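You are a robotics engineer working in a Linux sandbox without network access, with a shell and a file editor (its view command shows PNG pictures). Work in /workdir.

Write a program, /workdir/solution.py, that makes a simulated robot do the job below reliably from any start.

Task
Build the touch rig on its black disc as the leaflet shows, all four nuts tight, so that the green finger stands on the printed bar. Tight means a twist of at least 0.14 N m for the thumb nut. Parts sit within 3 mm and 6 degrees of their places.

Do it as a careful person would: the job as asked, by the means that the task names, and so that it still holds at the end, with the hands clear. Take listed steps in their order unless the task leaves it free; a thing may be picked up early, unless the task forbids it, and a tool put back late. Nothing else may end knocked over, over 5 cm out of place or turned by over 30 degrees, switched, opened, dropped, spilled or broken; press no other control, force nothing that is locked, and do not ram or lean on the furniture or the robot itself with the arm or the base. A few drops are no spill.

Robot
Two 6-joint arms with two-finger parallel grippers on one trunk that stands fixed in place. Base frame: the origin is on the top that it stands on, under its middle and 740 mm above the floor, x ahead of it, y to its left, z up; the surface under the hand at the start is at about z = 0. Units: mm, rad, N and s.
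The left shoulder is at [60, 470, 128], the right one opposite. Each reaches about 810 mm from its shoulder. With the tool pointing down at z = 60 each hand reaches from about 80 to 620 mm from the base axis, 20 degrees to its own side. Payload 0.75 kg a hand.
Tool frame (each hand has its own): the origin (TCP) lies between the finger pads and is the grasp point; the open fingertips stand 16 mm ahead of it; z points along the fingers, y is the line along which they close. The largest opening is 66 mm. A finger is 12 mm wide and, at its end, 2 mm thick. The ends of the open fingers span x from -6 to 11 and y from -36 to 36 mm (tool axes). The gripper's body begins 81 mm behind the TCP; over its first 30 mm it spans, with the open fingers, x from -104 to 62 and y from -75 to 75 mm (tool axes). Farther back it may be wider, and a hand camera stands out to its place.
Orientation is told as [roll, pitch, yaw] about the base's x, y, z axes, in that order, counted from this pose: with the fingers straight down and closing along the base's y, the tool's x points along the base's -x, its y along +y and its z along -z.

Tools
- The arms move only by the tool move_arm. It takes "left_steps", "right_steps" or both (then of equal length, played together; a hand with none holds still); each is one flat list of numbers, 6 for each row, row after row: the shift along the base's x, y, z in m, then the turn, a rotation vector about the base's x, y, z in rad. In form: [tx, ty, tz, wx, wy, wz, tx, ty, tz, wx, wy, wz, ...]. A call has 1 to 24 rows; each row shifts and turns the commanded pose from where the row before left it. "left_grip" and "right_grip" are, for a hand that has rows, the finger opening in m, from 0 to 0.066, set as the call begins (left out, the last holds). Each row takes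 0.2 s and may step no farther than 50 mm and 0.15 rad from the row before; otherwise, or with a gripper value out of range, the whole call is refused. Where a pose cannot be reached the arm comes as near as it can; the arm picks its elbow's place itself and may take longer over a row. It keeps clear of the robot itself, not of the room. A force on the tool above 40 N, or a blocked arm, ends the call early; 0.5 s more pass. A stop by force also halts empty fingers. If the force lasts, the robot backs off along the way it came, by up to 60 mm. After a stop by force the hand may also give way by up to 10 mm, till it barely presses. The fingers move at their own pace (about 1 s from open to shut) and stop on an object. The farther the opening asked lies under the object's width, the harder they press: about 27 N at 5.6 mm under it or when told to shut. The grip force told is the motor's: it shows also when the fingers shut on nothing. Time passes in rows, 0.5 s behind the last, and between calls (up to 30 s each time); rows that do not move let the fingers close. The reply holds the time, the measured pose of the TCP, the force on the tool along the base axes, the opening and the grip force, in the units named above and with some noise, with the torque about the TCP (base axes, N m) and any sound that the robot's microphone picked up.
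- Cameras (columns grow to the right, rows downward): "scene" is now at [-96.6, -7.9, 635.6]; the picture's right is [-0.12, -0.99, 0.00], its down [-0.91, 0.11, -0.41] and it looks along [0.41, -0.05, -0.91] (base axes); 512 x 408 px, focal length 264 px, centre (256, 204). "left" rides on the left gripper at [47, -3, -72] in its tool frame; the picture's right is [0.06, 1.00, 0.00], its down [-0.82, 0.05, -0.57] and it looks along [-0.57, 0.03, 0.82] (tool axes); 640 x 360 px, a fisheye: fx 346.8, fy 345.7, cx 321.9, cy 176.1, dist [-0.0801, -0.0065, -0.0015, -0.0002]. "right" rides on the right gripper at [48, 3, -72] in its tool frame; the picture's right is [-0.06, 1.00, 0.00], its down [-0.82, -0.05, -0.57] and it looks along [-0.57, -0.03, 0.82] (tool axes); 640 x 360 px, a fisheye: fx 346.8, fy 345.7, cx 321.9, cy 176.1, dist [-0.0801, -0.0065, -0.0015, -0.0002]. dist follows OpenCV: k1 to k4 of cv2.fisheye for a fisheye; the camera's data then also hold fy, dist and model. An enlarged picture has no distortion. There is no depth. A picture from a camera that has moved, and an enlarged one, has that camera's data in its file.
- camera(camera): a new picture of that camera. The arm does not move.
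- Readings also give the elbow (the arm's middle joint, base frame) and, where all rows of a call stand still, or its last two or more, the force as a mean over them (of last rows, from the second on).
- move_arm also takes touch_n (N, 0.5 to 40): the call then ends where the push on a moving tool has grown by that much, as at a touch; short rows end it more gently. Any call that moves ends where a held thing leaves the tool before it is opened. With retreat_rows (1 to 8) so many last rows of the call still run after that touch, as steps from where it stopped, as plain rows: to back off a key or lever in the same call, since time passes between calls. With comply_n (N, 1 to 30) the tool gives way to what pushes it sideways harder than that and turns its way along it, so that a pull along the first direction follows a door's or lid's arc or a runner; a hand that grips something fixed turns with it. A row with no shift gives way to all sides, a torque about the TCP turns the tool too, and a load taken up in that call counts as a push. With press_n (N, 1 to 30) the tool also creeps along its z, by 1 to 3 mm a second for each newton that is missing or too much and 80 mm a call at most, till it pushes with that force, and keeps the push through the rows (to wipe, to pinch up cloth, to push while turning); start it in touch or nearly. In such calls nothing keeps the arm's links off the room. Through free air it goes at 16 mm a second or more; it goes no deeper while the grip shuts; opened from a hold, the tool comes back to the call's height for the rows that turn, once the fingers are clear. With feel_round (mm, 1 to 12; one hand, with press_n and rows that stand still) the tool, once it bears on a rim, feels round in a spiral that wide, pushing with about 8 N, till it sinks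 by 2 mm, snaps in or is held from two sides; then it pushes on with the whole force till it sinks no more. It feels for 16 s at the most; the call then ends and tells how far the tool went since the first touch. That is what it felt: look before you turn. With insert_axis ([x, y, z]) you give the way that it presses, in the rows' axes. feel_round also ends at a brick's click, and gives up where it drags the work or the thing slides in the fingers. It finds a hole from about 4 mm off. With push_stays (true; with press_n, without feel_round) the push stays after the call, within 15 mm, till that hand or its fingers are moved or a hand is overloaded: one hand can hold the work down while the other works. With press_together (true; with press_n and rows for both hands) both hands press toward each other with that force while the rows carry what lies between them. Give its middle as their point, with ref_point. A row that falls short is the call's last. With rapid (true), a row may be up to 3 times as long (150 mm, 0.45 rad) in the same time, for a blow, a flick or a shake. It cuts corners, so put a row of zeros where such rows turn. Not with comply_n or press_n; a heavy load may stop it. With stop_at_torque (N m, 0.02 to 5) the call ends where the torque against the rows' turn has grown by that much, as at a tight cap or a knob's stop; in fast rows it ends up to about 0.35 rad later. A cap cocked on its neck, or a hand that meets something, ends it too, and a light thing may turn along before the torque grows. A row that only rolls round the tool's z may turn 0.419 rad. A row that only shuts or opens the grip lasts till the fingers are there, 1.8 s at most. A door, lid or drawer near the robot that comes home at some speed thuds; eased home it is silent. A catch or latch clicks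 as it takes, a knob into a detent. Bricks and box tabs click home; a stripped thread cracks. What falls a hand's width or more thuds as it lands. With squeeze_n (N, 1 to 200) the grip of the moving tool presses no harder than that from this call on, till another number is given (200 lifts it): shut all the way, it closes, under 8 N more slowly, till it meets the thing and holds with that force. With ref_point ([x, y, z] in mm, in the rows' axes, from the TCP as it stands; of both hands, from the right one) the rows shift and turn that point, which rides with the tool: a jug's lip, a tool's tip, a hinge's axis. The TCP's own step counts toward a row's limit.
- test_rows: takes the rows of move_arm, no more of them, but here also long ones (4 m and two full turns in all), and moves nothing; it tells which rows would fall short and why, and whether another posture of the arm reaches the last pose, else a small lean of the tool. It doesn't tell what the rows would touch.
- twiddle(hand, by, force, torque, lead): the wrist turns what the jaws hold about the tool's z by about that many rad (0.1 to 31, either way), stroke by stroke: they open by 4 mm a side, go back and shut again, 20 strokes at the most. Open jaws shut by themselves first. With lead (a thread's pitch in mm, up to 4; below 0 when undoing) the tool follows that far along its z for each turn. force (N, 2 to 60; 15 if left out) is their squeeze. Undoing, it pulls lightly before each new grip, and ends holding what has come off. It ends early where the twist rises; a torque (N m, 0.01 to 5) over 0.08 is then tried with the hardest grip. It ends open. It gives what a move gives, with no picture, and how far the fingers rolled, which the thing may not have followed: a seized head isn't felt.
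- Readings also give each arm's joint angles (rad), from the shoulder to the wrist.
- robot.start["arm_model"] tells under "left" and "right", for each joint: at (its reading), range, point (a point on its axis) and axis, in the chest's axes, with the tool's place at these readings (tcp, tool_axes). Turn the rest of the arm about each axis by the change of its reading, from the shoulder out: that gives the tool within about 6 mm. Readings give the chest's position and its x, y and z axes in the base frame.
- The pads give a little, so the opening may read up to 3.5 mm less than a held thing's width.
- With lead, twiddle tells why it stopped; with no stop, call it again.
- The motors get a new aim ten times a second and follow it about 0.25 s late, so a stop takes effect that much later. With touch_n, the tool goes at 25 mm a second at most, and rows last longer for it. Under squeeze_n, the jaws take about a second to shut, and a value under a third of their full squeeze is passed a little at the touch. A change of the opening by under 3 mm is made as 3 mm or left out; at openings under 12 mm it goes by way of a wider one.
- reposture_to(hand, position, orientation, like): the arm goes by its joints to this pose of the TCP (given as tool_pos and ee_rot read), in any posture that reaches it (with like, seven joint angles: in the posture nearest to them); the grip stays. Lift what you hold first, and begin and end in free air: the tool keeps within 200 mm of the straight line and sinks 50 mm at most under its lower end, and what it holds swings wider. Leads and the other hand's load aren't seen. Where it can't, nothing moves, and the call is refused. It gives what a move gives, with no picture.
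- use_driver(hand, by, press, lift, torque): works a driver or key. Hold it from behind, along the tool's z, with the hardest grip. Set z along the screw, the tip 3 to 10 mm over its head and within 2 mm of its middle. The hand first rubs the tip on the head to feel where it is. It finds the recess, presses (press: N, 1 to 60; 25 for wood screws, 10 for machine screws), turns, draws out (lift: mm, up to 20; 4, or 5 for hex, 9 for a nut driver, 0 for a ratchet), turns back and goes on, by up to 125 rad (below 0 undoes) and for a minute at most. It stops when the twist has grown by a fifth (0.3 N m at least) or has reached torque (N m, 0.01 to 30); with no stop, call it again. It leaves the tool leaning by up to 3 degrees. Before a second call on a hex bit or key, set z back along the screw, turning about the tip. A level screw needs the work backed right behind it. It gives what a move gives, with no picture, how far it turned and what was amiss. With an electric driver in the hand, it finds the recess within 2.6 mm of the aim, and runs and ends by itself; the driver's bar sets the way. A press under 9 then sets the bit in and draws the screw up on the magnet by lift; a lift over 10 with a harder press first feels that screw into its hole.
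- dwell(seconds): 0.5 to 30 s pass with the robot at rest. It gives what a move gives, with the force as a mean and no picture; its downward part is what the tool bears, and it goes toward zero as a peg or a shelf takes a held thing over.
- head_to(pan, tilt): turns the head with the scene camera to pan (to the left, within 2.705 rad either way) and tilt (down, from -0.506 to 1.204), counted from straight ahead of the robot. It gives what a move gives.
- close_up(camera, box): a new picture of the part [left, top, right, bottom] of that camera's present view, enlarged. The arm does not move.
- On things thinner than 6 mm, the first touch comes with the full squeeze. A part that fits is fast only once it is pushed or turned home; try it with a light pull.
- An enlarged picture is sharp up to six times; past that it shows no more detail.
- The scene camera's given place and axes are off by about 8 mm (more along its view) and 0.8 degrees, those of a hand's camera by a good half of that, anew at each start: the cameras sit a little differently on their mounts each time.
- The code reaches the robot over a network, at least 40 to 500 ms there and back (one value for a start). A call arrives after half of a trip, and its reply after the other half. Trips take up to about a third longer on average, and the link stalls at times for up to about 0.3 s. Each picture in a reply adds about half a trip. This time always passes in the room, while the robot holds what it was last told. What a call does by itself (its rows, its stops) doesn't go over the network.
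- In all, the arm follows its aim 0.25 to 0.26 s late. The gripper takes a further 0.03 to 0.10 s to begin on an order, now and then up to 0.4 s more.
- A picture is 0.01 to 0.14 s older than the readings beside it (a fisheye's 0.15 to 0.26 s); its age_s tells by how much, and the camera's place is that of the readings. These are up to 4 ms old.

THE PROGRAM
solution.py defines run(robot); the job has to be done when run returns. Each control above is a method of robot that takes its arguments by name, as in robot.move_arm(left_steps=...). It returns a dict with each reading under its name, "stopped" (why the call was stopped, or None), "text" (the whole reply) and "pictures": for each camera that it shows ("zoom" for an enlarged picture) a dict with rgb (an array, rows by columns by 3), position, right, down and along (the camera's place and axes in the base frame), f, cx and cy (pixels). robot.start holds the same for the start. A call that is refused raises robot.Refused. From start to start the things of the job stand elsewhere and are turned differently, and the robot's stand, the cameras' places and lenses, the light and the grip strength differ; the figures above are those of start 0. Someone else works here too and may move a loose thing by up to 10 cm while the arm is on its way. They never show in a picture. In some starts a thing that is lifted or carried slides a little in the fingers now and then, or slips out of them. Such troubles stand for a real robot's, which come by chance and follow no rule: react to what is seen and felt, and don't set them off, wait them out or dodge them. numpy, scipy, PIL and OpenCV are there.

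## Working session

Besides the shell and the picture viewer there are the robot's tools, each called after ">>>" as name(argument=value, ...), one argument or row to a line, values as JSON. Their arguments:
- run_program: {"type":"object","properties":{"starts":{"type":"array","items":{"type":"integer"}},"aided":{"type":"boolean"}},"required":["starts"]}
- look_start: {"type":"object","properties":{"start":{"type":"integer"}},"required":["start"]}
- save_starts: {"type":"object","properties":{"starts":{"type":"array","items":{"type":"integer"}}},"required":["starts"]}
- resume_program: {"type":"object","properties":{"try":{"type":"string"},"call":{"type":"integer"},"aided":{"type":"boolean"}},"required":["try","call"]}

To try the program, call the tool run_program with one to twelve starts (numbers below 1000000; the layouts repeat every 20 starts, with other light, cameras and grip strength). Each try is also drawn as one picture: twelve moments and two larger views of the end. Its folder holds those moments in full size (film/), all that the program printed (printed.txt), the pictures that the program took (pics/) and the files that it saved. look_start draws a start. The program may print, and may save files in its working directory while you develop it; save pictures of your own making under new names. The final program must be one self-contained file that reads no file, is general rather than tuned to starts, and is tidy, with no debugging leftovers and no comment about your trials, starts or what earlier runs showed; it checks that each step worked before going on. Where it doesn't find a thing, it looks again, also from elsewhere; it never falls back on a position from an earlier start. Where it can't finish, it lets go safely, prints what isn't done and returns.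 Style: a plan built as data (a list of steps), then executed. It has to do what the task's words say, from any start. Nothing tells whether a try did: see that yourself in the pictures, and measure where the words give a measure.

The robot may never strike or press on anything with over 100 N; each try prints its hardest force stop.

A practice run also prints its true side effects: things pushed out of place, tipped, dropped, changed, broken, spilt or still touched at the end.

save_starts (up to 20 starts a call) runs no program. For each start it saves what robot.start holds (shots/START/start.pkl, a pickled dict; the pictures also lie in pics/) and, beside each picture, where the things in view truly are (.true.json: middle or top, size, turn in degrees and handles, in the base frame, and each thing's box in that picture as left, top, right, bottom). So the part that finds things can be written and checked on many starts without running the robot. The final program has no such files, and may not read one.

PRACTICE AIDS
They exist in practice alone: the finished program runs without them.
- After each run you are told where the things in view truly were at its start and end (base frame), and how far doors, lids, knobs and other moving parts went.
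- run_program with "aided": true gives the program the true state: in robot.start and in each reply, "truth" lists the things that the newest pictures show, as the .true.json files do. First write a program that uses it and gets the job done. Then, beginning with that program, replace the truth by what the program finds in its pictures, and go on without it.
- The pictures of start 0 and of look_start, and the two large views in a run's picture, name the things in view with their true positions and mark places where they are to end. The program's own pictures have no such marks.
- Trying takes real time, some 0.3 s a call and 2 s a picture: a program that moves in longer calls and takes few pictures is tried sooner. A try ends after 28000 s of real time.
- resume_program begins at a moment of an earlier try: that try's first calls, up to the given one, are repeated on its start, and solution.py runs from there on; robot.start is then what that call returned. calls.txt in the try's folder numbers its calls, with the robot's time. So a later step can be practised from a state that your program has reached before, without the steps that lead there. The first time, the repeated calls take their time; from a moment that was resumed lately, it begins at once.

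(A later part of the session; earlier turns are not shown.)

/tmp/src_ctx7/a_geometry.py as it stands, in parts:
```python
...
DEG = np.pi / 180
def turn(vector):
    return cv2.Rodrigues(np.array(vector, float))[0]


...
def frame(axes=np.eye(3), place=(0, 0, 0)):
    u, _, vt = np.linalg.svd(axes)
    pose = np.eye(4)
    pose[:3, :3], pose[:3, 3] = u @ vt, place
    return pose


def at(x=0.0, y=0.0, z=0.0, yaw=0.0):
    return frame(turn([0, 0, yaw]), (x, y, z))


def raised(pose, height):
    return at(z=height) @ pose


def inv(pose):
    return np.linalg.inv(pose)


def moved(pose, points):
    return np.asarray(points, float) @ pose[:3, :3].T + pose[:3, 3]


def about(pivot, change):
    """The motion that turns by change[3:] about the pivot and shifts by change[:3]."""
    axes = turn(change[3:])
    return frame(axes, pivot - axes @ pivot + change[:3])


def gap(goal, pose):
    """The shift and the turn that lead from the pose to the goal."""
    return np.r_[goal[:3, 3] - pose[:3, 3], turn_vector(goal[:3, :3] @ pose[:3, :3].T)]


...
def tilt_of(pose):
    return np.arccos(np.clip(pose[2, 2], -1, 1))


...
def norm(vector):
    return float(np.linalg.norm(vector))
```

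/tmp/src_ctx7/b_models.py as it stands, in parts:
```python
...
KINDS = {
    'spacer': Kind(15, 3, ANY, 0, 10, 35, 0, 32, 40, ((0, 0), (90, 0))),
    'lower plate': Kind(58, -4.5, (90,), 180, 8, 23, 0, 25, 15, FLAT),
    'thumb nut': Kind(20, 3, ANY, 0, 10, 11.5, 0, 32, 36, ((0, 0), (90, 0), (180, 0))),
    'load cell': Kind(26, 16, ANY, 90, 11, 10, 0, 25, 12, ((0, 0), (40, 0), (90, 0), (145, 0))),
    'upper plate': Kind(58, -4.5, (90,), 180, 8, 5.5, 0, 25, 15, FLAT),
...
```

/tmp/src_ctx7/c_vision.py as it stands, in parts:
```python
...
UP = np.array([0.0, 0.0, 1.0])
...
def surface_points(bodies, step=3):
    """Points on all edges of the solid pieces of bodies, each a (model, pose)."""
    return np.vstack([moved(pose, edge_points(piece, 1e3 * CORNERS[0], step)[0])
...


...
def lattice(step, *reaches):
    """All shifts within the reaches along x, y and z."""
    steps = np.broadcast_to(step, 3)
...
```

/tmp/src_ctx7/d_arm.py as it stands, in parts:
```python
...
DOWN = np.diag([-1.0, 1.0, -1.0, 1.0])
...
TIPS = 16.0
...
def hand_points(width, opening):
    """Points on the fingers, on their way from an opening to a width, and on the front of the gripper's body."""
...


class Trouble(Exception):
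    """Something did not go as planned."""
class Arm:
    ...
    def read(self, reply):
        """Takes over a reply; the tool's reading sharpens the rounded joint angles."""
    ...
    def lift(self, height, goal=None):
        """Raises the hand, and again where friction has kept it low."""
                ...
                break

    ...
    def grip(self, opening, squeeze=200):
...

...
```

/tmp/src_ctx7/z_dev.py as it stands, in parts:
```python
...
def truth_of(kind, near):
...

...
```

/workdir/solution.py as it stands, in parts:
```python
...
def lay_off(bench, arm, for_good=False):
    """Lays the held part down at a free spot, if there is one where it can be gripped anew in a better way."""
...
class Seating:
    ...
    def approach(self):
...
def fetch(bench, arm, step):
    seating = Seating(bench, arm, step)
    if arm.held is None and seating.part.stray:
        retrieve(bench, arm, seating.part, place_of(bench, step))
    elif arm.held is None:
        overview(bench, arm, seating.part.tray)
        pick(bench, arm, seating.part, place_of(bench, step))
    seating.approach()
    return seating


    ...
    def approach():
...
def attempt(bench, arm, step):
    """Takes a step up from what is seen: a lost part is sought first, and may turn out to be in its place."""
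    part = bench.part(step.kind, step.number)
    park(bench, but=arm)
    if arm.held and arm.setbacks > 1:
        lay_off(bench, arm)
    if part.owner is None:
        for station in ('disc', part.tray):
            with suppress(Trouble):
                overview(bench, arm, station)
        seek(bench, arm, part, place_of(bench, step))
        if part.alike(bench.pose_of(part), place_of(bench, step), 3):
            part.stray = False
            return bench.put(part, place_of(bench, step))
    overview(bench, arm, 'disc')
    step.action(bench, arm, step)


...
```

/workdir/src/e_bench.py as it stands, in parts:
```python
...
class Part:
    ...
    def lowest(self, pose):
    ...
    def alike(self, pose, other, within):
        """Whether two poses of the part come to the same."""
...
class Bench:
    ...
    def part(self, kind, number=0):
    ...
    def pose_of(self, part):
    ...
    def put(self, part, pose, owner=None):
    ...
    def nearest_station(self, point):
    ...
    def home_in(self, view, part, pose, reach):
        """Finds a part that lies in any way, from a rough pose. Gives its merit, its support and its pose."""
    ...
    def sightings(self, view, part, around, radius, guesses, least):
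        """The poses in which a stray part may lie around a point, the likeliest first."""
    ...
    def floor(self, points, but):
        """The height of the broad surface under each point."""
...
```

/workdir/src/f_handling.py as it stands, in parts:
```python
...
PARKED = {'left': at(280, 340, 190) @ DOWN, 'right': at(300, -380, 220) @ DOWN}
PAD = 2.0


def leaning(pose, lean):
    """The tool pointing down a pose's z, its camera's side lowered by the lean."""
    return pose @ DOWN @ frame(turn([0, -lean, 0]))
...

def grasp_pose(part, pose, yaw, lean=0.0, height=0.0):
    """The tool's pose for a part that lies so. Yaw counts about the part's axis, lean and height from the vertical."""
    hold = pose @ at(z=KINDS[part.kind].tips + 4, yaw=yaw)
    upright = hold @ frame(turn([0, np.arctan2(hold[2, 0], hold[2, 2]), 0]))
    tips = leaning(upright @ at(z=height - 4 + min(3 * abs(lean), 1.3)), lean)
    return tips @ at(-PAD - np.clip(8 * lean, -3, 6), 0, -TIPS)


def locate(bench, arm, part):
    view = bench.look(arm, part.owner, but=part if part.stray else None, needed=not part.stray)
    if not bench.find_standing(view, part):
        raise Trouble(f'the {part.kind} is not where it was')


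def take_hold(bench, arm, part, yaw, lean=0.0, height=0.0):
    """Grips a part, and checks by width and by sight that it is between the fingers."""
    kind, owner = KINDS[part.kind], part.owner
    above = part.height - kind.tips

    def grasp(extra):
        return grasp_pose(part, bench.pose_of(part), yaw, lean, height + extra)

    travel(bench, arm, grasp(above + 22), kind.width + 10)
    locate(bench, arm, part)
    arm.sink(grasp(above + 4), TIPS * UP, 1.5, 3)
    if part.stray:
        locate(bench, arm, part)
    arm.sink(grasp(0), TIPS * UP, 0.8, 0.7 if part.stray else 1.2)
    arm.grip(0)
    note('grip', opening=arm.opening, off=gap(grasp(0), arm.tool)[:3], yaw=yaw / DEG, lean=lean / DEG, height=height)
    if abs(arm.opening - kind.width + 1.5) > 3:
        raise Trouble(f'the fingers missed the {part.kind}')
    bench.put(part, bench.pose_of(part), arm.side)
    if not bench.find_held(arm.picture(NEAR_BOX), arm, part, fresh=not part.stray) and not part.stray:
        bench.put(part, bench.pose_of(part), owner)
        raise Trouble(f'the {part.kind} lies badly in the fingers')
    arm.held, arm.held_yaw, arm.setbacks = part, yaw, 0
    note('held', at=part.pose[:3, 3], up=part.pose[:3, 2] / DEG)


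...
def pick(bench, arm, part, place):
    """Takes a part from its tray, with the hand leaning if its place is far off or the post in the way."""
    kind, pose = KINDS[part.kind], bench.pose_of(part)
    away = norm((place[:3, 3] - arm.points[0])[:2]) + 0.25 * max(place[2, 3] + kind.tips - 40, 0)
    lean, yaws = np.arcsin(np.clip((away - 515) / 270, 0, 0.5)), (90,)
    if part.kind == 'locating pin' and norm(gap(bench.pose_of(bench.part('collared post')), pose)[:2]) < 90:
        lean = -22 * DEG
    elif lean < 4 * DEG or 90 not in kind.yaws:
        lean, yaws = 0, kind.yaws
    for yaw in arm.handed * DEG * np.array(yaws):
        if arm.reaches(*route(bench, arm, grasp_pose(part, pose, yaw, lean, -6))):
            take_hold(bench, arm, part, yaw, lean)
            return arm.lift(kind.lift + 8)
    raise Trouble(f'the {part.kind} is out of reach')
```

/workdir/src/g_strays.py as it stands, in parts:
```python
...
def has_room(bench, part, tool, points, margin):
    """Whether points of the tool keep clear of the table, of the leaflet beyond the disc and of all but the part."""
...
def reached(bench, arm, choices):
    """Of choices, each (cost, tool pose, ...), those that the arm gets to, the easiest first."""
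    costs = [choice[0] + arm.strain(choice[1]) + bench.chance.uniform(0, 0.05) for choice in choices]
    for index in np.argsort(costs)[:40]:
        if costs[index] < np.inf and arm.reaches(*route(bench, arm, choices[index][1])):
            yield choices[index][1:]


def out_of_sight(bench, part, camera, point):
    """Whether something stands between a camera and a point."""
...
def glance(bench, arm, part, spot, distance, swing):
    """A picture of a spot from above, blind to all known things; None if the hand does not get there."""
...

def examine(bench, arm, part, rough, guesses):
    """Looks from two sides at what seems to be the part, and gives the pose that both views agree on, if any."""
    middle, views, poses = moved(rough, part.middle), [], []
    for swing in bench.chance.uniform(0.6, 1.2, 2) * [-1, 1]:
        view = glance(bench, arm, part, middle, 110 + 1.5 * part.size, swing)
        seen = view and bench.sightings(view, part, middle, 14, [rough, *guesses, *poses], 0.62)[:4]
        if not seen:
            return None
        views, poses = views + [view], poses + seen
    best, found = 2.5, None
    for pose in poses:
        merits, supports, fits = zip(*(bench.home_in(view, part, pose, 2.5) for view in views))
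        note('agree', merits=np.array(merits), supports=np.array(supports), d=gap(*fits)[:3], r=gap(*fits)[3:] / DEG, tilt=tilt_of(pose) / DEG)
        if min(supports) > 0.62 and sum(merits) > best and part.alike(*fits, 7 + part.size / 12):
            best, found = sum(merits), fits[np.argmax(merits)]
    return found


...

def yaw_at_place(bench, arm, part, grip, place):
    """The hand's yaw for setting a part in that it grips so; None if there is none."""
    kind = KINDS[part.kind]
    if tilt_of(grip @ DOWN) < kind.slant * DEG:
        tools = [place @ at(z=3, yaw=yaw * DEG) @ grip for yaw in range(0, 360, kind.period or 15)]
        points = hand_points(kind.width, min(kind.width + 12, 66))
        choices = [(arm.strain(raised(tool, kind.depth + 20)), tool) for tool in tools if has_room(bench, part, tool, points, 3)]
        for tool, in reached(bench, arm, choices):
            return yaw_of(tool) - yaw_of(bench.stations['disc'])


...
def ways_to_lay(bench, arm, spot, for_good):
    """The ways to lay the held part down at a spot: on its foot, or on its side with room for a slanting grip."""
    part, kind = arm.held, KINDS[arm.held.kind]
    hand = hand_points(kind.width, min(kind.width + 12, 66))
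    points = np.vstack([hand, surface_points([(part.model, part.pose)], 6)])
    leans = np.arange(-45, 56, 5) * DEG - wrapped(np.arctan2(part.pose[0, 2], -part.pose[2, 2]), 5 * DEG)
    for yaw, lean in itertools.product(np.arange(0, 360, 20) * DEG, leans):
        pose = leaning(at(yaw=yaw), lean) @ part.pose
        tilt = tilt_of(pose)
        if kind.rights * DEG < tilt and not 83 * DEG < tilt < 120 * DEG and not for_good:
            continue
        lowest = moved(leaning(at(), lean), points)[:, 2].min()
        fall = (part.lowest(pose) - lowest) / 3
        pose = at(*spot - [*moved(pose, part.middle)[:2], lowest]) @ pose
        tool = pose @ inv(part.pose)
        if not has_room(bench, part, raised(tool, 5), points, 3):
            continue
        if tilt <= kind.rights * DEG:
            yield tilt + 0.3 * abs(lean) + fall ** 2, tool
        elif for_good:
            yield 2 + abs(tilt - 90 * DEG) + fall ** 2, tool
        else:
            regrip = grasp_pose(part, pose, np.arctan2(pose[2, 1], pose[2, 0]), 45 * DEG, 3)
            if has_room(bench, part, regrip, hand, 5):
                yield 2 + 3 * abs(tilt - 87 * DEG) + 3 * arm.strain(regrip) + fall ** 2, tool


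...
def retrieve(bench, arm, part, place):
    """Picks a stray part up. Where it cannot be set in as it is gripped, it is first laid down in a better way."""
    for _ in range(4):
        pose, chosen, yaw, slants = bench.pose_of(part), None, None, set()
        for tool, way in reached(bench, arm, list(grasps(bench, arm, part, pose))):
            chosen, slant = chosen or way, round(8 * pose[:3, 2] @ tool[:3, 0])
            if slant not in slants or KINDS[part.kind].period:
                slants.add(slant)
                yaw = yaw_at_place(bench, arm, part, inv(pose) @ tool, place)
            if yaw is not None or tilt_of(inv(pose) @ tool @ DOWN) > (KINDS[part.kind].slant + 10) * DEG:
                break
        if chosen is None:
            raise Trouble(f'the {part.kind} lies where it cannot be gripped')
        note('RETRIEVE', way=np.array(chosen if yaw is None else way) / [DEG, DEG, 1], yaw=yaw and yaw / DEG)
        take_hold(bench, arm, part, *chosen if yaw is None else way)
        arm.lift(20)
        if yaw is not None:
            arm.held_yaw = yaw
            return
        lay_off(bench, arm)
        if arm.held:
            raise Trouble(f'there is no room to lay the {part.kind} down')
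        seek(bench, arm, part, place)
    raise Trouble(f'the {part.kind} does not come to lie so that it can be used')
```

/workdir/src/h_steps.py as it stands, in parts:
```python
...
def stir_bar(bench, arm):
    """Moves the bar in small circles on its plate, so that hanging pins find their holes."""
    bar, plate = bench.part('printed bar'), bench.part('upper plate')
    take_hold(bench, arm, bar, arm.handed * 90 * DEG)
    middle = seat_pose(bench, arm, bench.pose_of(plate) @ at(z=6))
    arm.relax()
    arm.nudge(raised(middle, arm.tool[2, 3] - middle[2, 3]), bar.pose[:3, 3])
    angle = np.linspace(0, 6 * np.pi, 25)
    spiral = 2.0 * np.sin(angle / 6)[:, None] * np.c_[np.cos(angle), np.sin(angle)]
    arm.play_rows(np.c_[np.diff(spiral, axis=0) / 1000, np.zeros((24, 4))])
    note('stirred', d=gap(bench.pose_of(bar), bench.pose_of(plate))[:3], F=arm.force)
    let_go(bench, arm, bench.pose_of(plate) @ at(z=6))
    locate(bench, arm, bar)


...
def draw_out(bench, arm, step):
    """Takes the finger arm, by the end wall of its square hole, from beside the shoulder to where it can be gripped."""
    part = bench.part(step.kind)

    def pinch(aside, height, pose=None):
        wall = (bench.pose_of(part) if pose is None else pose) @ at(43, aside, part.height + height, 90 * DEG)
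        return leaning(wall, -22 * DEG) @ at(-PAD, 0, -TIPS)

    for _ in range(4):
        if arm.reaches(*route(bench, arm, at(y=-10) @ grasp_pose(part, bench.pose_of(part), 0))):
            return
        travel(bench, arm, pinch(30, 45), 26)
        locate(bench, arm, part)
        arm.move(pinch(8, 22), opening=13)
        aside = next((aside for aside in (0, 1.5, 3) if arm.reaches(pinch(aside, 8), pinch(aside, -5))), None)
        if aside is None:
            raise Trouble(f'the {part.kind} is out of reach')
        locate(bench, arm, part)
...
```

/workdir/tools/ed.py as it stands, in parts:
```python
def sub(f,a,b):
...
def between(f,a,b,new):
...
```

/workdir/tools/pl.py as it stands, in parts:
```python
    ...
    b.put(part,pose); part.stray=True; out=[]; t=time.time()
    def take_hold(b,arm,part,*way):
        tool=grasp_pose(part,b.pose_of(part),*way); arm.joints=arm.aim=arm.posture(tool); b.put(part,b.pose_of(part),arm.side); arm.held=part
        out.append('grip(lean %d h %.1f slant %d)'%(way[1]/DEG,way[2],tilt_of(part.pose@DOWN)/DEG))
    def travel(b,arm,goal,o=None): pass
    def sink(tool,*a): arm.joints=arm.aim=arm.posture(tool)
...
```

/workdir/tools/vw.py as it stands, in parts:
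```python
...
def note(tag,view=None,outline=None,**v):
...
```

```bash
cd /workdir && cp -r src keep/src_037 && cat > /tmp/e.py <<'E'
exec(open('/workdir/tools/ed.py').read())
between('g_','def examine(','def yaw_at_place(','''def settled(bench, part, pose, eye):
    """A seen pose, made exactly upright where it nearly is, and put on the surface along the line of sight."""
    middle = moved(pose, part.middle)
    if part.kind == 'spacer' and tilt_of(pose) > 135 * DEG:
        pose = pose @ at(z=part.height) @ DOWN
    if tilt_of(pose) < 2 / part.size:
        pose = about(middle, np.r_[0, 0, 0, np.cross(pose[:3, 2], UP)]) @ pose
    sunk = bench.floor(surface_points([(part.model, pose)]), part).min() - part.lowest(pose)
    if -3 < sunk < (3 if tilt_of(pose) < 20 * DEG else 11):
        return at(*sunk * (eye - middle) / (eye - middle)[2]) @ pose
    return pose


def examine(bench, arm, part, rough, guesses):
    """Looks from two sides at what seems to be the part, and gives the pose that both views agree on, if any."""
    middle, views, poses = moved(rough, part.middle), [], []
    for swing in bench.chance.uniform(0.6, 1.2, 2) * [-1, 1]:
        view = glance(bench, arm, part, middle, 110 + 1.5 * part.size, swing)
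        seen = view and bench.sightings(view, part, middle, 14, [rough, *guesses, *poses], 0.62)[:4]
        if not seen:
            return None
        views, poses = views + [view], poses + seen
    best, found = 2.5, None
    for pose in poses:
        merits, supports, fits = zip(*(bench.home_in(view, part, pose, 2.5) for view in views))
        note('agree', merits=np.array(merits), supports=np.array(supports), d=gap(*fits)[:3], r=gap(*fits)[3:] / DEG, tilt=tilt_of(pose) / DEG)
        if min(supports) > 0.62 and sum(merits) > best and part.alike(*fits, 7 + part.size / 12):
            clearer = np.argmax(merits)
            best, found = sum(merits), settled(bench, part, fits[clearer], views[clearer].pose[:3, 3])
    return found


def at_home(part, pose, home):
    """Whether a part is back in its tray; a deep holder or peg leaves it no other pose nearby."""
    offset = moved(pose, part.middle) - moved(home, part.middle)
    nearby = norm(offset[:2]) < 7 and offset[2] < 4 and tilt_of(pose) < 20 * DEG
    return nearby if KINDS[part.kind].lift >= 10 else part.alike(pose, home, 3)


def seek(bench, arm, part, place):
    """Looks for a lost part: where it was last, then farther and farther off."""
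    home = bench.stations[part.tray] @ part.home
    guesses = [part.pose, home] + [raised(place, height) for height in np.arange(0, KINDS[part.kind].depth + 1, 6)]
    last, examined = moved(part.pose, part.middle) * [1, 1, 0], []
    spots = lattice(110, 110, 220, 0) + [170, 130 * np.sign(arm.points[0, 1]), 0]
    for spot in [last, last, *sorted(spots, key=lambda spot: norm(spot - last))]:
        view = glance(bench, arm, part, spot, 235, bench.chance.uniform(-1, 1))
        for rough in bench.sightings(view, part, spot, 105, guesses, 0.55)[:4] if view else ():
            middle = moved(rough, part.middle)
            examined.append(middle)
            again = np.linalg.norm(np.subtract(examined, middle), axis=1) < 14
            pose = examine(bench, arm, part, rough, guesses) if again.sum() < 3 else None
            if pose is None:
                continue
            home = bench.stations[part.tray] @ part.home
            part.stray = not at_home(part, pose, home)
            if part.stray:
                bench.put(part, pose, bench.nearest_station(middle))
            else:
                bench.put(part, home, part.tray)
            note('FOUND', at=moved(bench.pose_of(part), part.middle), tilt=tilt_of(bench.pose_of(part)) / DEG, stray=part.stray, true=truth_of(part.kind, middle))
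            return
    raise Trouble(f'the {part.kind} is not found')


def grasps(bench, arm, part, pose):
    """The ways in which the hand has room to grip a part that lies so; those along its axis cost least."""
    kind = KINDS[part.kind]
    yaws = np.add.outer(kind.yaws, (0, 180)).ravel() * DEG
    if 30 in kind.yaws:
        yaws = np.arctan2(pose[2, 1], pose[2, 0]) + np.arange(0, 360, 30) * DEG
    points = hand_points(kind.width, min(kind.width + 10, 66))
    for yaw, lean, by_foot in itertools.product(yaws, np.arange(-37.5, 46, 7.5) * DEG, {False, part.height > 50}):
        for height in np.arange(0, 8, 1.5):
            grasp = Grasp(yaw, lean, height, by_foot)
            tool = grasp_pose(part, pose, grasp)
            if tilt_of(tool @ DOWN) < 48 * DEG and has_room(bench, part, tool, points, 1):
                cramped = not has_room(bench, part, raised(tool, 3), points, 3.5)
                slant = 5 if by_foot and pose[2, 2] > -0.7 else 1.5 * tilt_of(inv(pose) @ tool @ DOWN)
                cost = slant + 0.3 * tilt_of(tool @ DOWN) + abs(tool[2, 1]) + 0.025 * height ** 2
                blind = out_of_sight(bench, part, tool @ arm.mount, moved(tool, TIPS * UP))
                yield cost + 0.3 * (cramped + blind), tool, grasp
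                break


''')
sub('g_','grasp_pose(part, pose, np.arctan2(pose[2, 1], pose[2, 0]), 45 * DEG, 3)','grasp_pose(part, pose, Grasp(np.arctan2(pose[2, 1], pose[2, 0]), 45 * DEG, 3))')
between('g_','        for tool, way in reached(','        arm.lift(20)','''        for tool, grasp in reached(bench, arm, list(grasps(bench, arm, part, pose))):
            chosen, slant = chosen or grasp, round(8 * pose[:3, 2] @ tool[:3, 0])
            if grasp.by_foot or tilt_of(inv(pose) @ tool @ DOWN) > (KINDS[part.kind].slant + 10) * DEG:
                break
            if slant not in slants or KINDS[part.kind].period:
                slants.add(slant)
                yaw = yaw_at_place(bench, arm, part, inv(pose) @ tool, place)
            if yaw is not None:
                chosen = grasp
                break
        if chosen is None:
            raise Trouble(f'the {part.kind} lies where it cannot be gripped')
        note('RETRIEVE', way=np.array(chosen) / [DEG, DEG, 1, 1], yaw=yaw and yaw / DEG)
        take_hold(bench, arm, part, chosen)
''')
sub('g_','np.argsort(costs)[:40]','np.argsort(costs)[:80]')
between('f_','def grasp_pose(','def locate(','''def grasp_pose(part, pose, grasp, higher=0.0):
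    """The tool's pose for a grasp of a part that lies so."""
    hold = pose @ at(z=KINDS[part.kind].tips * (0.3 if grasp.by_foot else 1) + 4, yaw=grasp.yaw)
    upright = hold @ frame(turn([0, np.arctan2(hold[2, 0], hold[2, 2]), 0]))
    tips = leaning(upright @ at(z=grasp.height + higher - 4 + min(3 * abs(grasp.lean), 1.3)), grasp.lean)
    return tips @ at(-PAD - np.clip(8 * grasp.lean, -3, 6), 0, -TIPS)


''')
between('f_','def take_hold(','    bench.put(part, bench.pose_of(part), arm.side)','''def take_hold(bench, arm, part, grasp):
    """Grips a part, and checks by width and by sight that it is between the fingers."""
    kind, owner = KINDS[part.kind], part.owner
    above, width = part.height - kind.tips, 2 * part.model[0][5] if grasp.by_foot else kind.width

    def over(height):
        return grasp_pose(part, bench.pose_of(part), grasp, height)

    travel(bench, arm, over(above + 22), width + 10)
    locate(bench, arm, part)
    arm.sink(over(above + 4), TIPS * UP, 1.5, 3)
    if part.stray:
        locate(bench, arm, part)
    arm.sink(over(0), TIPS * UP, 0.8, 0.7 if part.stray else 1.2)
    arm.grip(0)
    note('grip', opening=arm.opening, off=gap(over(0), arm.tool)[:3], yaw=grasp.yaw / DEG, lean=grasp.lean / DEG, height=grasp.height)
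    if abs(arm.opening - width + 1.5) > 3:
        raise Trouble(f'the fingers missed the {part.kind}')
''')
sub('f_','part, yaw, 0\n','part, grasp.yaw, 0\n')
sub('f_','grasp_pose(part, pose, yaw, lean, -6)','grasp_pose(part, pose, Grasp(yaw, lean), -6)')
sub('f_','take_hold(bench, arm, part, yaw, lean)','take_hold(bench, arm, part, Grasp(yaw, lean))')
sub('f_','PAD = 2.0\n','''PAD = 2.0

# yaw counts about the part's axis, lean and height from the vertical. by_foot: a long part is taken by its other end.
Grasp = namedtuple('Grasp', 'yaw lean height by_foot', defaults=(0.0, 0.0, False))
''')
sub('h_','take_hold(bench, arm, bar, arm.handed * 90 * DEG)','take_hold(bench, arm, bar, Grasp(arm.handed * 90 * DEG))')
sub('h_','grasp_pose(part, bench.pose_of(part), 0)','grasp_pose(part, bench.pose_of(part), Grasp(0))')
E
cat tools/ed.py; python3 /tmp/e.py; grep -n "grasp_pose(\|take_hold(" src/*.py; sed -n '/^def retrieve/,$p' src/g_strays.py; grep -c "def settled" src/g_strays.py; cat tools/vw.py tools/pl.py
```

```text
def sub(f,a,b):
    f='/workdir/src/'+f if not f.startswith('/') else f
    import glob; f=glob.glob(f+'*')[0]
    s=open(f).read(); assert s.count(a)==1,(f,a,s.count(a)); open(f,'w').write(s.replace(a,b))
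def between(f,a,b,new):
    import glob; f=glob.glob('/workdir/src/'+f+'*')[0]
    s=open(f).read(); assert s.count(a)==1,(f,a,s.count(a)); i=s.index(a); j=s.index(b,i+len(a)) if b else len(s)
    open(f,'w').write(s[:i]+new+s[j:])
src/f_handling.py:75:def grasp_pose(part, pose, grasp, higher=0.0):
src/f_handling.py:89:def take_hold(bench, arm, part, grasp):
src/f_handling.py:95:        return grasp_pose(part, bench.pose_of(part), grasp, height)
src/f_handling.py:139:        if arm.reaches(*route(bench, arm, grasp_pose(part, pose, Grasp(yaw, lean), -6))):
src/f_handling.py:140:            take_hold(bench, arm, part, Grasp(yaw, lean))
src/g_strays.py:118:            tool = grasp_pose(part, pose, grasp)
src/g_strays.py:174:            regrip = grasp_pose(part, pose, Grasp(np.arctan2(pose[2, 1], pose[2, 0]), 45 * DEG, 3))
src/g_strays.py:209:        take_hold(bench, arm, part, chosen)
src/h_steps.py:169:    take_hold(bench, arm, bar, Grasp(arm.handed * 90 * DEG))
src/h_steps.py:288:        if arm.reaches(*route(bench, arm, at(y=-10) @ grasp_pose(part, bench.pose_of(part), Grasp(0)))):
def retrieve(bench, arm, part, place):
    """Picks a stray part up. Where it cannot be set in as it is gripped, it is first laid down in a better way."""
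    for _ in range(4):
        pose, chosen, yaw, slants = bench.pose_of(part), None, None, set()
        for tool, grasp in reached(bench, arm, list(grasps(bench, arm, part, pose))):
            chosen, slant = chosen or grasp, round(8 * pose[:3, 2] @ tool[:3, 0])
            if grasp.by_foot or tilt_of(inv(pose) @ tool @ DOWN) > (KINDS[part.kind].slant + 10) * DEG:
                break
            if slant not in slants or KINDS[part.kind].period:
                slants.add(slant)
                yaw = yaw_at_place(bench, arm, part, inv(pose) @ tool, place)
            if yaw is not None:
                chosen = grasp
                break
        if chosen is None:
            raise Trouble(f'the {part.kind} lies where it cannot be gripped')
        note('RETRIEVE', way=np.array(chosen) / [DEG, DEG, 1, 1], yaw=yaw and yaw / DEG)
        take_hold(bench, arm, part, chosen)
        arm.lift(20)
        if yaw is not None:
            arm.held_yaw = yaw
            return
        lay_off(bench, arm)
        if arm.held:
            raise Trouble(f'there is no room to lay the {part.kind} down')
        seek(bench, arm, part, place)
    raise Trouble(f'the {part.kind} does not come to lie so that it can be used')


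1
# helpers: restore bench + view at a close_up call of a run
exec(open('/workdir/tools/lib.py').read())
import json
from PIL import Image
def restore(run, n, LR=None):
    L,R=LR or load(run)
    calls=[c for c in L['calls'] if c[0] in('close_up','camera')]
    i=[c[1] for c in calls].index(n); c=calls[i]
    blank=dict(rgb=np.zeros((9,9,3),np.uint8),f=1,cx=1,cy=1,right=[1,0,0],down=[0,1,0],along=[0,0,1],position=[0,0,0])
    class R2: start=dict(L['start'],pictures=dict(left=blank,right=blank,scene=blank))
    b=Bench(R2); s=pickle.loads(c[4]); vars(b).update(s['bench'])
    for p,d in zip(b.parts,s['parts']): vars(p).update(d)
    for side,d in s['arms'].items():
        vars(b.arms[side]).update(d); b.arms[side].held=None if d['held'] is None else b.parts[d['held']]
    zs=[c2 for c2 in calls if c2[0]=='close_up']; files=sorted(glob.glob('/workdir/runs/%s/pics/*zoom.*g'%run),key=lambda f:int(os.path.basename(f).split('_')[0]))
    f=files[len(files)-len(zs)+[z[1] for z in zs].index(n)]
    pic=json.load(open(os.path.splitext(f)[0]+'.json')); pic['rgb']=np.array(Image.open(f).convert('RGB'))
    class Rb:
        def close_up(self,**k): return dict(pictures=dict(zoom=pic))
    b.robot=Rb()
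    for a in b.arms.values(): a.robot=b.robot
    return b,c,pic
def note(tag,view=None,outline=None,**v):
    if QUIET[0]: return
    print(tag,*('%s=%s'%(k,np.round(x,2) if isinstance(x,(float,np.ndarray,np.floating)) else x) for k,x in v.items()))
    if view is not None:
        if not hasattr(view,'drawn'): view.drawn=np.clip(255*(view.rgb/255.)**.7,0,255).astype(np.uint8)[...,::-1].copy()
        for u in view.project(outline[0]): cv2.circle(view.drawn,tuple(np.clip(u*16,-1e5,1e5).astype(int).tolist()),12,(0,0,255) if tag.startswith('match') else (0,255,0),-1,cv2.LINE_AA,4)
QUIET=[0]
# offline test of the grasp / lay-off planner: pl.py RUN step tilt count
exec(open('/workdir/tools/vw.py').read())
run=sys.argv[1]; LR=load(run); rng=np.random.default_rng(1)
for si,tilt,count in eval(sys.argv[2]):
  n=[c[1] for c in LR[0]['calls'] if c[0]=='close_up' and c[1]>LR[0]['states'][si-1][0]][0]
  for k in range(count):
    b,c,pic=restore(run,n,LR); s=PLAN[si]; arm=b.arms[s.hand]; part=b.part(s.kind,s.number); place=place_of(b,s); calls=[0]
    def tr(**k): calls[0]+=1; return {}
    b.robot.test_rows=tr
    while 1:
        b.put(part,b.stations[part.tray]@part.home,part.tray)
        p=b.pose_of(part)[:3,3]; p=p+rng.uniform(0,1)*(place[:3,3]-p)+rng.normal(size=3)*30; p[2]=b.floor(p[None],part)[0]
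        pose=at(yaw=rng.uniform(0,7))@frame(turn([tilt*DEG,0,0])); pose=at(*p-[*moved(pose,part.middle)[:2],part.lowest(pose)])@pose
        if has_room(b,part,DOWN,moved(DOWN,surface_points([(part.model,raised(pose,2))])),0.5): break
    b.put(part,pose); part.stray=True; out=[]; t=time.time()
    def take_hold(b,arm,part,*way):
        tool=grasp_pose(part,b.pose_of(part),*way); arm.joints=arm.aim=arm.posture(tool); b.put(part,b.pose_of(part),arm.side); arm.held=part
        out.append('grip(lean %d h %.1f slant %d)'%(way[1]/DEG,way[2],tilt_of(part.pose@DOWN)/DEG))
    def travel(b,arm,goal,o=None): pass
    def sink(tool,*a): arm.joints=arm.aim=arm.posture(tool)
    def let_go(b,arm,pose): arm.held=None; b.put(part,pose,'disc'); out.append('lay(%d,%d tilt %d lean %d)'%(*pose[:2,3],tilt_of(pose)/DEG,tilt_of(arm.tool@DOWN)/DEG))
    def seek(b,arm,part,place):
        pose=part.pose; tl=tilt_of(pose); m=moved(pose,part.middle); ax=np.cross(pose[:3,2],UP); ax/=norm(ax)+1e-9
        pose=about(m,np.r_[0,0,0,ax*(tl if tl<1 else tl-88*DEG)])@pose; b.put(part,raised(pose,b.floor(m[None],part)[0]-part.lowest(pose)),'disc')
    arm.sink=sink; arm.lift=lambda *a:None; b.look=lambda *a,**k:None; QUIET[0]=1
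    try: retrieve(b,arm,part,place); out.append('yaw %d q %s'%(arm.held_yaw/DEG,arm.posture(seat_pose(b,arm,place))[2:]))
    except Trouble as e: out.append(str(e))
    print(si,s.kind[-6:],p.round(),*out,'%.1fs'%(time.time()-t),calls[0],flush=True)
```

```bash
cd /workdir && cat > /tmp/e.py <<'E'
exec(open('/workdir/tools/ed.py').read())
between('g_','        arm.lift(20)\n','        seek(bench, arm, part, place)','''        arm.held_yaw = yaw
        arm.lift(20)
        if yaw is None:
            lay_off(bench, arm)
        if arm.held:
            return
''')
sub('h_','''    seating.approach()
    return seating''','''    if arm.held_yaw is None:
        raise Trouble(f'there is no room to lay the {step.kind} down for a better grip')
    seating.approach()
    return seating''')
sub('i_','if arm.held and arm.setbacks > 1:','if arm.held and (arm.setbacks > 1 or arm.held_yaw is None):')
E
python3 /tmp/e.py; python3 tools/build.py final; awk 'length>120 {print FILENAME": "FNR": "length": "$0}' solution.py; cat > tools/lint.py <<'E'
import ast,collections,re
src=open('/workdir/solution.py').read(); t=ast.parse(src)
for f in ast.walk(t):
    if isinstance(f,ast.FunctionDef):
        st={n.id for n in ast.walk(f) if isinstance(n,ast.Name) and isinstance(n.ctx,ast.Store)}|{a.arg for a in f.args.args}
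        ld={n.id for n in ast.walk(f) if isinstance(n,ast.Name) and isinstance(n.ctx,ast.Load)}
        if st-ld-{'_','self'}: print('unused in',f.name,st-ld-{'_','self'})
w=collections.Counter(re.findall(r'\w+',src))
for n in ast.walk(t):
    name=getattr(n,'name',None) if isinstance(n,(ast.FunctionDef,ast.ClassDef,ast.alias)) else n.id if isinstance(n,ast.Name) else n.attr if isinstance(n,ast.Attribute) and isinstance(n.ctx,ast.Store) else None
    if name and w[name]==1 and not (isinstance(n,ast.Name) and isinstance(n.ctx,ast.Load)): print('once',name)
import builtins
defined=set(dir(builtins))|{n.id for n in ast.walk(t) if isinstance(n,ast.Name) and isinstance(n.ctx,ast.Store)}|{n.arg for n in ast.walk(t) if isinstance(n,ast.arg)}|{getattr(n,'asname',None) or n.name for n in ast.walk(t) if isinstance(n,(ast.FunctionDef,ast.ClassDef,ast.alias))}
print('undefined',{n.id for n in ast.walk(t) if isinstance(n,ast.Name)}-defined, len(src.split('\n')),'lines')
E
python3 tools/lint.py; cat src/c_vision.py
```

```text
solution.py: 470: 125:                for y in np.linspace(width / 2 + 0.1 * back, opening / 2 + 2 + ridge * max(0.45 * back, 1.25 * back - 30), 4)]
solution.py: 941: 123:         spread = [sideways, sideways, 0.05 + rise, kind.wobble + LEVEL, kind.wobble + LEVEL, 0.1 if kind.period else LEVEL]
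solution.py: 959: 125:         pose, support = self.match(view, part, lattice(0.5, 2, 1.5, 0), [0], [1, 1, 0.3, 0.005, 0.02, spin], arm.tool, pivot)
solution.py: 962: 125:             slid = self.match(view, part, lattice(0.5, 4, 1, 7) + 2 * UP, [0], [1, 0.5, 4, 0.01, 0.1, spin], arm.tool, pivot)
solution.py: 1304: 129:         choices = [(arm.strain(raised(tool, kind.depth + 20)), tool) for tool in tools if has_room(bench, part, tool, points, 3)]
solution.py: 1314: 124:     room = np.minimum(np.linalg.norm(spots[:, None, :2] - edges[:, :2], axis=2).min(1), part.size + 30) * (spots[:, 2] < 12)
solution.py: 1635: 121:         stopped = left > 1 and not firm and arm.roll(min(left - 0.8, STROKE - arm.wound), stop_at_torque=0.15)['stopped']
solution.py: 1698: 123:     + [Step(tighten, 'thumb nut', i, 'left' if y > 0 else 'right', 'disc', at(x, y, 28)) for i, (x, y) in enumerate(STUDS)]
unused in search {'row'}
once run
once numpy
once on_level
undefined {'trouble'} 1789 lines
# ---------------------------------------------------------------- seeing

CORNERS = np.array([[1, 1, 0], [-1, 1, 0], [-1, -1, 0], [1, -1, 0]], float)
UP = np.array([0.0, 0.0, 1.0])


def line_points(a, b, step):
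    length = norm(b - a)
    margin = min(0.3, 2.0 / length)
    share = np.linspace(margin, 1 - margin, max(1, int(length / step)))[:, None]
    return a + share * (b - a), np.tile((b - a) / length, (len(share), 1))


def circle_points(centre, radius, step):
    angle = np.linspace(0, 2 * np.pi, max(10, int(2 * np.pi * radius / step)), endpoint=False)
    cos, sin = np.cos(angle), np.sin(angle)
    return centre + radius * np.c_[cos, sin, 0 * cos], np.c_[-sin, cos, 0 * cos]


def edge_points(piece, eye, step):
    """Points on the edges of one piece of a model, and the edges' directions there."""
    kind, x, y, foot, top, half_x, half_y = piece
    step = step * max(1.0, np.sqrt(max(half_x, half_y) / 10))
    middle = np.array([x, y, 0.0])
    levels = (top, foot) if kind in SOLID else (top,)
    if kind in ('rod', 'ring'):
        edges = [circle_points(middle + z * UP, half_x, step) for z in levels]
        away = np.hypot(*(eye - middle)[:2])
        sides = []
        if away > half_x:
            bearing = np.arctan2(eye[1] - y, eye[0] - x) + np.arccos(half_x / away) * np.array([1, -1])
            sides = middle + half_x * np.c_[np.cos(bearing), np.sin(bearing), [0, 0]]
    else:
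        sides = middle + CORNERS * [half_x, half_y, 0]
        edges = [line_points(sides[i - 1] + z * UP, sides[i] + z * UP, step)
                 for z in levels for i in range(4)]
    if kind in SOLID:
        edges += [line_points(side + foot * UP, side + top * UP, step) for side in sides]
    return np.vstack([e[0] for e in edges]), np.vstack([e[1] for e in edges])


def surface_points(bodies, step=3):
    """Points on all edges of the solid pieces of bodies, each a (model, pose)."""
    return np.vstack([moved(pose, edge_points(piece, 1e3 * CORNERS[0], step)[0])
                      for model, pose in bodies for piece in model if piece[0] in SOLID])


def hidden_by(model, points, eye, margin):
    """Which points the model's solids, grown by the margin, hide from the eye."""
    hidden = np.zeros(len(points), bool)
    ray = eye - points + 1e-9
    for kind, x, y, foot, top, half_x, half_y in model:
        if kind not in SOLID:
            continue
        start = points - [x, y, (foot + top) / 2]
        half = np.array([half_x, half_y, (top - foot) / 2]) + margin
        a, b = (-half - start) / ray, (half - start) / ray
        enter, leave = np.minimum(a, b).max(1), np.maximum(a, b).min(1)
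        if kind == 'rod':
            speed = (ray[:, :2] ** 2).sum(1)
            nearest = -(start[:, :2] * ray[:, :2]).sum(1) / speed
            chord = nearest ** 2 - ((start[:, :2] ** 2).sum(1) - half[0] ** 2) / speed
            chord = np.sqrt(np.maximum(chord, 0))
            enter, leave = np.maximum(enter, nearest - chord), np.minimum(leave, nearest + chord)
        hidden |= np.maximum(enter, 0) < np.minimum(leave, 1)
    return hidden


class View:
    """One undistorted picture, with the pose of its camera."""

    def __init__(self, picture):
        self.rgb = picture['rgb']
        self.f, self.centre = picture['f'], np.array([picture['cx'], picture['cy']])
        self.pose = frame(np.array([picture[k] for k in ('right', 'down', 'along')]).T,
                          picture['position'])
        self.size = np.array(self.rgb.shape[1::-1])
        self.blocked = np.zeros(self.rgb.shape[:2], np.uint8)
        self.mount, self.opening = np.eye(4), 0.0
        smooth = cv2.GaussianBlur(self.rgb.astype(np.float32), (0, 0), 0.9)
        level = np.sqrt(cv2.GaussianBlur(smooth.mean(2), (0, 0), 6) + 10)[..., None]
        self.grey = smooth.mean(2)
        self.slope = [cv2.Sobel(smooth, -1, *order) / (8 * level) for order in ((1, 0), (0, 1))]
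        self.grain = max(0.025, float(np.median(np.linalg.norm(self.slope[0][::3, ::3], axis=2))))
        self.maps = {}

    def project(self, points):
        local = moved(inv(self.pose), points)
        return local[..., :2] / np.maximum(local[..., 2:], 1) * self.f + self.centre

    def on_level(self, pixels, z):
        ray = np.c_[(np.atleast_2d(pixels) - self.centre) / self.f, np.ones(np.size(pixels) // 2)]
        ray = ray @ self.pose[:3, :3].T
        return self.pose[:3, 3] + ray * ((z - self.pose[2, 3]) / ray[:, 2:])

    def shows(self, points, border=3):
        pixel = self.project(points)
        inside = ((pixel >= border) & (pixel < self.size - border)).all(-1)
        column, row = np.clip(pixel, 0, self.size - 1).astype(int).T
        between_fingers = np.abs(moved(self.mount @ inv(self.pose), points)[:, 1]) < self.opening / 2 + 1
        return inside & (between_fingers | (self.blocked[row, column] == 0))

    def sample(self, image, pixel):
        pixel = pixel.astype(np.float32)
        return cv2.remap(image, pixel[..., 0], pixel[..., 1], cv2.INTER_LINEAR)

    def normals(self, points, directions):
        along = self.project(points + 0.1 * directions) - self.project(points)
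        return along[:, ::-1] * [-1, 1] / (np.linalg.norm(along, axis=1, keepdims=True) + 1e-9)

    def outline(self, bodies, others=(), pixels=7, border=3):
        """The visible edge points of bodies, each a (model, pose), with others in the way."""
        eye = self.pose[:3, 3]
        points, directions = [np.zeros((0, 3))], [np.zeros((0, 3))]
        for model, pose in bodies:
            local_eye = moved(inv(pose), eye)
            for piece in model:
                distance = norm(local_eye - [piece[1], piece[2], piece[4]])
                p, d = edge_points(piece, local_eye, pixels * distance / self.f)
                points.append(moved(pose, p))
                directions.append(d @ pose[:3, :3].T)
        points, directions = np.vstack(points), np.vstack(directions)
        sight = (points - eye) / np.linalg.norm(points - eye, axis=1, keepdims=True)
        keep = self.shows(points, border) & (np.abs((sight * directions).sum(1)) < 0.985)
        points, directions = points[keep], directions[keep]
        for group, margin in ((bodies, -0.05), (others, 1.0)):
            for model, pose in group:
                back = inv(pose)
                keep = ~hidden_by(model, moved(back, points), moved(back, eye), margin)
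                points, directions = points[keep], directions[keep]
        return points, directions

    def edge_maps(self, reach):
        """For eight directions, how surely an edge of that direction lies near each pixel."""
        reach = max(1, int(round(reach)))
        if reach not in self.maps:
            gx, gy = self.slope
            xx, xy, yy = ((a * b).sum(2) for a, b in ((gx, gx), (gx, gy), (gy, gy)))
            power = np.hypot(xx - yy, 2 * xy) + 1e-9
            sure = power / (power + (10 * self.grain) ** 2)
            spot = cv2.getStructuringElement(cv2.MORPH_ELLIPSE, (2 * (reach // 2) + 1,) * 2)
            maps = []
            for angle in np.arange(8) * np.pi / 4:
                agree = np.maximum(((xx - yy) * np.cos(angle) + 2 * xy * np.sin(angle)) / power, 0)
                found = (sure * agree ** 2).astype(np.float32)
                maps.append(cv2.GaussianBlur(cv2.dilate(found, spot), (0, 0), 0.4 * reach + 0.3))
            self.maps[reach] = np.pad(np.array(maps), ((0, 0), (1, 1), (1, 1)))
        return self.maps[reach]

    def search(self, outline, pivot, shifts, yaws=(0.0,), slack=1.5, count=1):
        """The motions, of those tried, that lay the outline best on the picture's edges."""
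        points, directions = outline
        if len(points) < 8:
            return [np.eye(4)]
        maps = self.edge_maps(slack * self.f / norm(points.mean(0) - self.pose[:3, 3]))
        local_shifts = (shifts @ self.pose[:3, :3]).astype(np.float32)
        scores = np.zeros((len(yaws), len(shifts)), np.float32)
        for row, yaw in zip(scores, yaws):
            spin = about(pivot, np.r_[0, 0, 0, 0, 0, yaw])
            spun = moved(spin, points)
            normal = self.normals(spun, directions @ spin[:3, :3].T)
            layers = np.round(np.arctan2(normal[:, 1], normal[:, 0]) * 8 / np.pi).astype(int) % 8
            for point, layer in zip(moved(inv(self.pose), spun).astype(np.float32), layers):
                local = point + local_shifts
                pixel = local[:, :2] * (self.f / np.maximum(local[:, 2:], 1)) + (self.centre + 1.5)
                column, line = np.clip(pixel, 0, self.size + 1).astype(int).T
                row += maps[layer, line, column]
        motions = []
        for _ in range(count):
            i, j = np.unravel_index(scores.argmax(), scores.shape)
            motions.append(about(pivot, np.r_[shifts[j], 0, 0, yaws[i]]))
            scores[:, np.linalg.norm((shifts - shifts[j])[:, :2], axis=1) < 4 * slack] = -1
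        return motions

    def scores(self, outline, pivot, changes, slack):
        """How well an outline lies on the picture's edges after each of these shifts and turns."""
        points, directions = outline
        axes = Rotation.from_rotvec(changes[:, 3:]).as_matrix().transpose(0, 2, 1)
        points = (points - pivot) @ axes + (pivot + changes[:, :3])[:, None]
        pixel = self.project(points)
        along = self.project(points + 0.1 * directions @ axes) - pixel
        layers = np.round(np.arctan2(along[..., 0], -along[..., 1]) * 8 / np.pi).astype(int) % 8
        pixel = np.clip(pixel + 1.5, 0, self.size + 1).astype(int)
        maps = self.edge_maps(slack * self.f / norm(pivot - self.pose[:3, 3]))
        return maps[layers, pixel[..., 1], pixel[..., 0]].mean(1)

    def without(self, bodies):
        """The same view, blind to the fingers and to the edges of these bodies."""
        known = self.blocked.copy()
        column, row = self.project(self.outline(bodies, pixels=1)[0]).astype(int).T
        known[row, column] = 1
        view = copy.copy(self)
        view.slope = [slope * (cv2.dilate(known, np.ones((7, 7), np.uint8)) == 0)[..., None] for slope in self.slope]
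        view.maps = {}
        return view

    def edges_near(self, pixel, normal, reach):
        """Offsets along each normal of the five strongest edges, and how sure each is."""
        offsets = np.arange(-reach - 1, reach + 2)
        along = normal[:, ::-1] * [1, -1]
        across = 0
        for side in (-2, 0, 2):
            grid = (pixel + side * along)[:, None] + offsets[None, :, None] * normal[:, None]
            across = across + sum(self.sample(self.slope[k], grid) * normal[:, k, None, None]
                                  for k in (0, 1)) / 3
        power = np.linalg.norm(across, axis=2) / self.grain
        before, here, after = power[:, :-2], power[:, 1:-1], power[:, 2:]
        peaks = np.where((here > before) & (here >= after) & (here > 2.5), here, 0)
        place = offsets[1:-1] + 0.5 * (before - after) / np.minimum(before - 2 * here + after, -1e-6)
        best = np.argsort(-peaks, axis=1)[:, :5]
        peaks = np.take_along_axis(peaks, best, 1)
        return np.where(peaks > 0, np.take_along_axis(place, best, 1), 1e3), peaks / (peaks + 8)

    def rates(self, points, pivot):
        """How the pixels of points change with a shift and a turn about the pivot."""
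        here = self.project(points)
        moves = [np.broadcast_to(axis, points.shape) for axis in np.eye(3)]
        moves += [np.cross(axis, points - pivot) for axis in np.eye(3)]
        return np.stack([(self.project(points + 1e-4 * m) - here) / 1e-4 for m in moves], -1)

    def support(self, outline, within=1.5):
        """The share of an outline that lies on edges of the picture."""
        points, directions = outline
        if len(points) < 6:
            return 0.0
        place, sure = self.edges_near(self.project(points), self.normals(points, directions), 4)
        return float(np.minimum(1, 2.5 * (sure * (np.abs(place) < within)).max(1)).mean())

    def fit(self, outline, pivot, spread, reach=8, start=np.zeros(6), marks=None):
        """The motion that lays an outline on the nearest edges, and its covariance.

        The outline has already been moved by start from where it was expected with the
        given spread. Marks are points with their known pixels.
        """
        points, directions = outline
        prior = np.diag(1 / np.asarray(spread, float) ** 2)
        if len(points) < 6:
            return np.eye(4), np.linalg.inv(prior)
        pixel, normal = self.project(points), self.normals(points, directions)
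        place, sure = self.edges_near(pixel, normal, reach)
        change = np.zeros(6)
        for scale in np.r_[np.geomspace(reach / 2, 0.6, 8), 0.6, 0.6]:
            motion = about(pivot, change)
            now = moved(motion, points)
            miss = place - ((self.project(now) - pixel) * normal).sum(1)[:, None]
            liking = sure ** 2 / (1 + (miss / (1.5 * scale)) ** 2) ** 2
            pick = np.arange(len(now)), liking.argmax(1)
            rate = np.einsum('nk,nkj->nj', normal, self.rates(now, pivot + change[:3]))
            miss, weight = miss[pick], liking[pick] / (2 * scale) ** 2
            if marks is not None and len(marks[0]):
                now = moved(motion, marks[0])
                off = marks[1] - self.project(now)
                trust = 4 / scale ** 2 / (1 + (off ** 2).sum(1) / (1.5 * scale) ** 2) ** 2
                rate = np.vstack([rate, self.rates(now, pivot + change[:3]).reshape(-1, 6)])
                miss, weight = np.r_[miss, off.ravel()], np.r_[weight, trust.repeat(2)]
            stiffness = (rate.T * weight) @ rate + prior
            change += np.linalg.solve(stiffness, rate.T @ (weight * miss) - prior @ (start + change))
        return about(pivot, change), np.linalg.inv(stiffness)

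    def ring_marks(self, disc, others, reach):
        """The disc's printed rings that are seen within reach of where they are expected."""
        rings = moved(disc, RINGS)
        keep = self.shows(rings, 8)
        for model, pose in others:
            back = inv(pose)
            keep &= ~hidden_by(model, moved(back, rings + 3 * UP), moved(back, self.pose[:3, 3]), 2.5)
        cell, half = 0.25, 11
        radius = np.hypot(*np.mgrid[-half:half + 1, -half:half + 1]) * cell
        pattern = (1.5 * np.exp(-((radius - 1.8) / 0.35) ** 2) - (radius < 1.45)).astype(np.float32)
        span = int(reach / cell) + half + 1
        grid = np.mgrid[-span:span + 1, -span:span + 1].transpose(1, 2, 0) * cell @ disc[:3, :2].T
        points, pixels = [], []
        for ring in rings[keep]:
            match = cv2.matchTemplate(self.sample(self.grey, self.project(ring + grid)), pattern,
                                      cv2.TM_CCOEFF_NORMED)
            i, j = np.unravel_index(match.argmax(), match.shape)
            if match[i, j] > 0.6 and 0 < min(i, j) and max(i, j) < len(match) - 1:
                fine = [0.5 * (a - c) / (a - 2 * b + c)
                        for a, b, c in (match[i - 1:i + 2, j], match[i, j - 1:j + 2])]
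                points.append(ring)
                pixels.append(self.project(ring + disc[:3, :2] @ (np.add((i, j), fine) + half - span) * cell))
        return np.reshape(points, (-1, 3)), np.reshape(pixels, (-1, 2))


def lattice(step, *reaches):
    """All shifts within the reaches along x, y and z."""
    steps = np.broadcast_to(step, 3)
    return np.array(list(itertools.product(
        *(np.arange(-int(r / s), int(r / s) + 1) * s for r, s in zip(reaches, steps)))), float)
```

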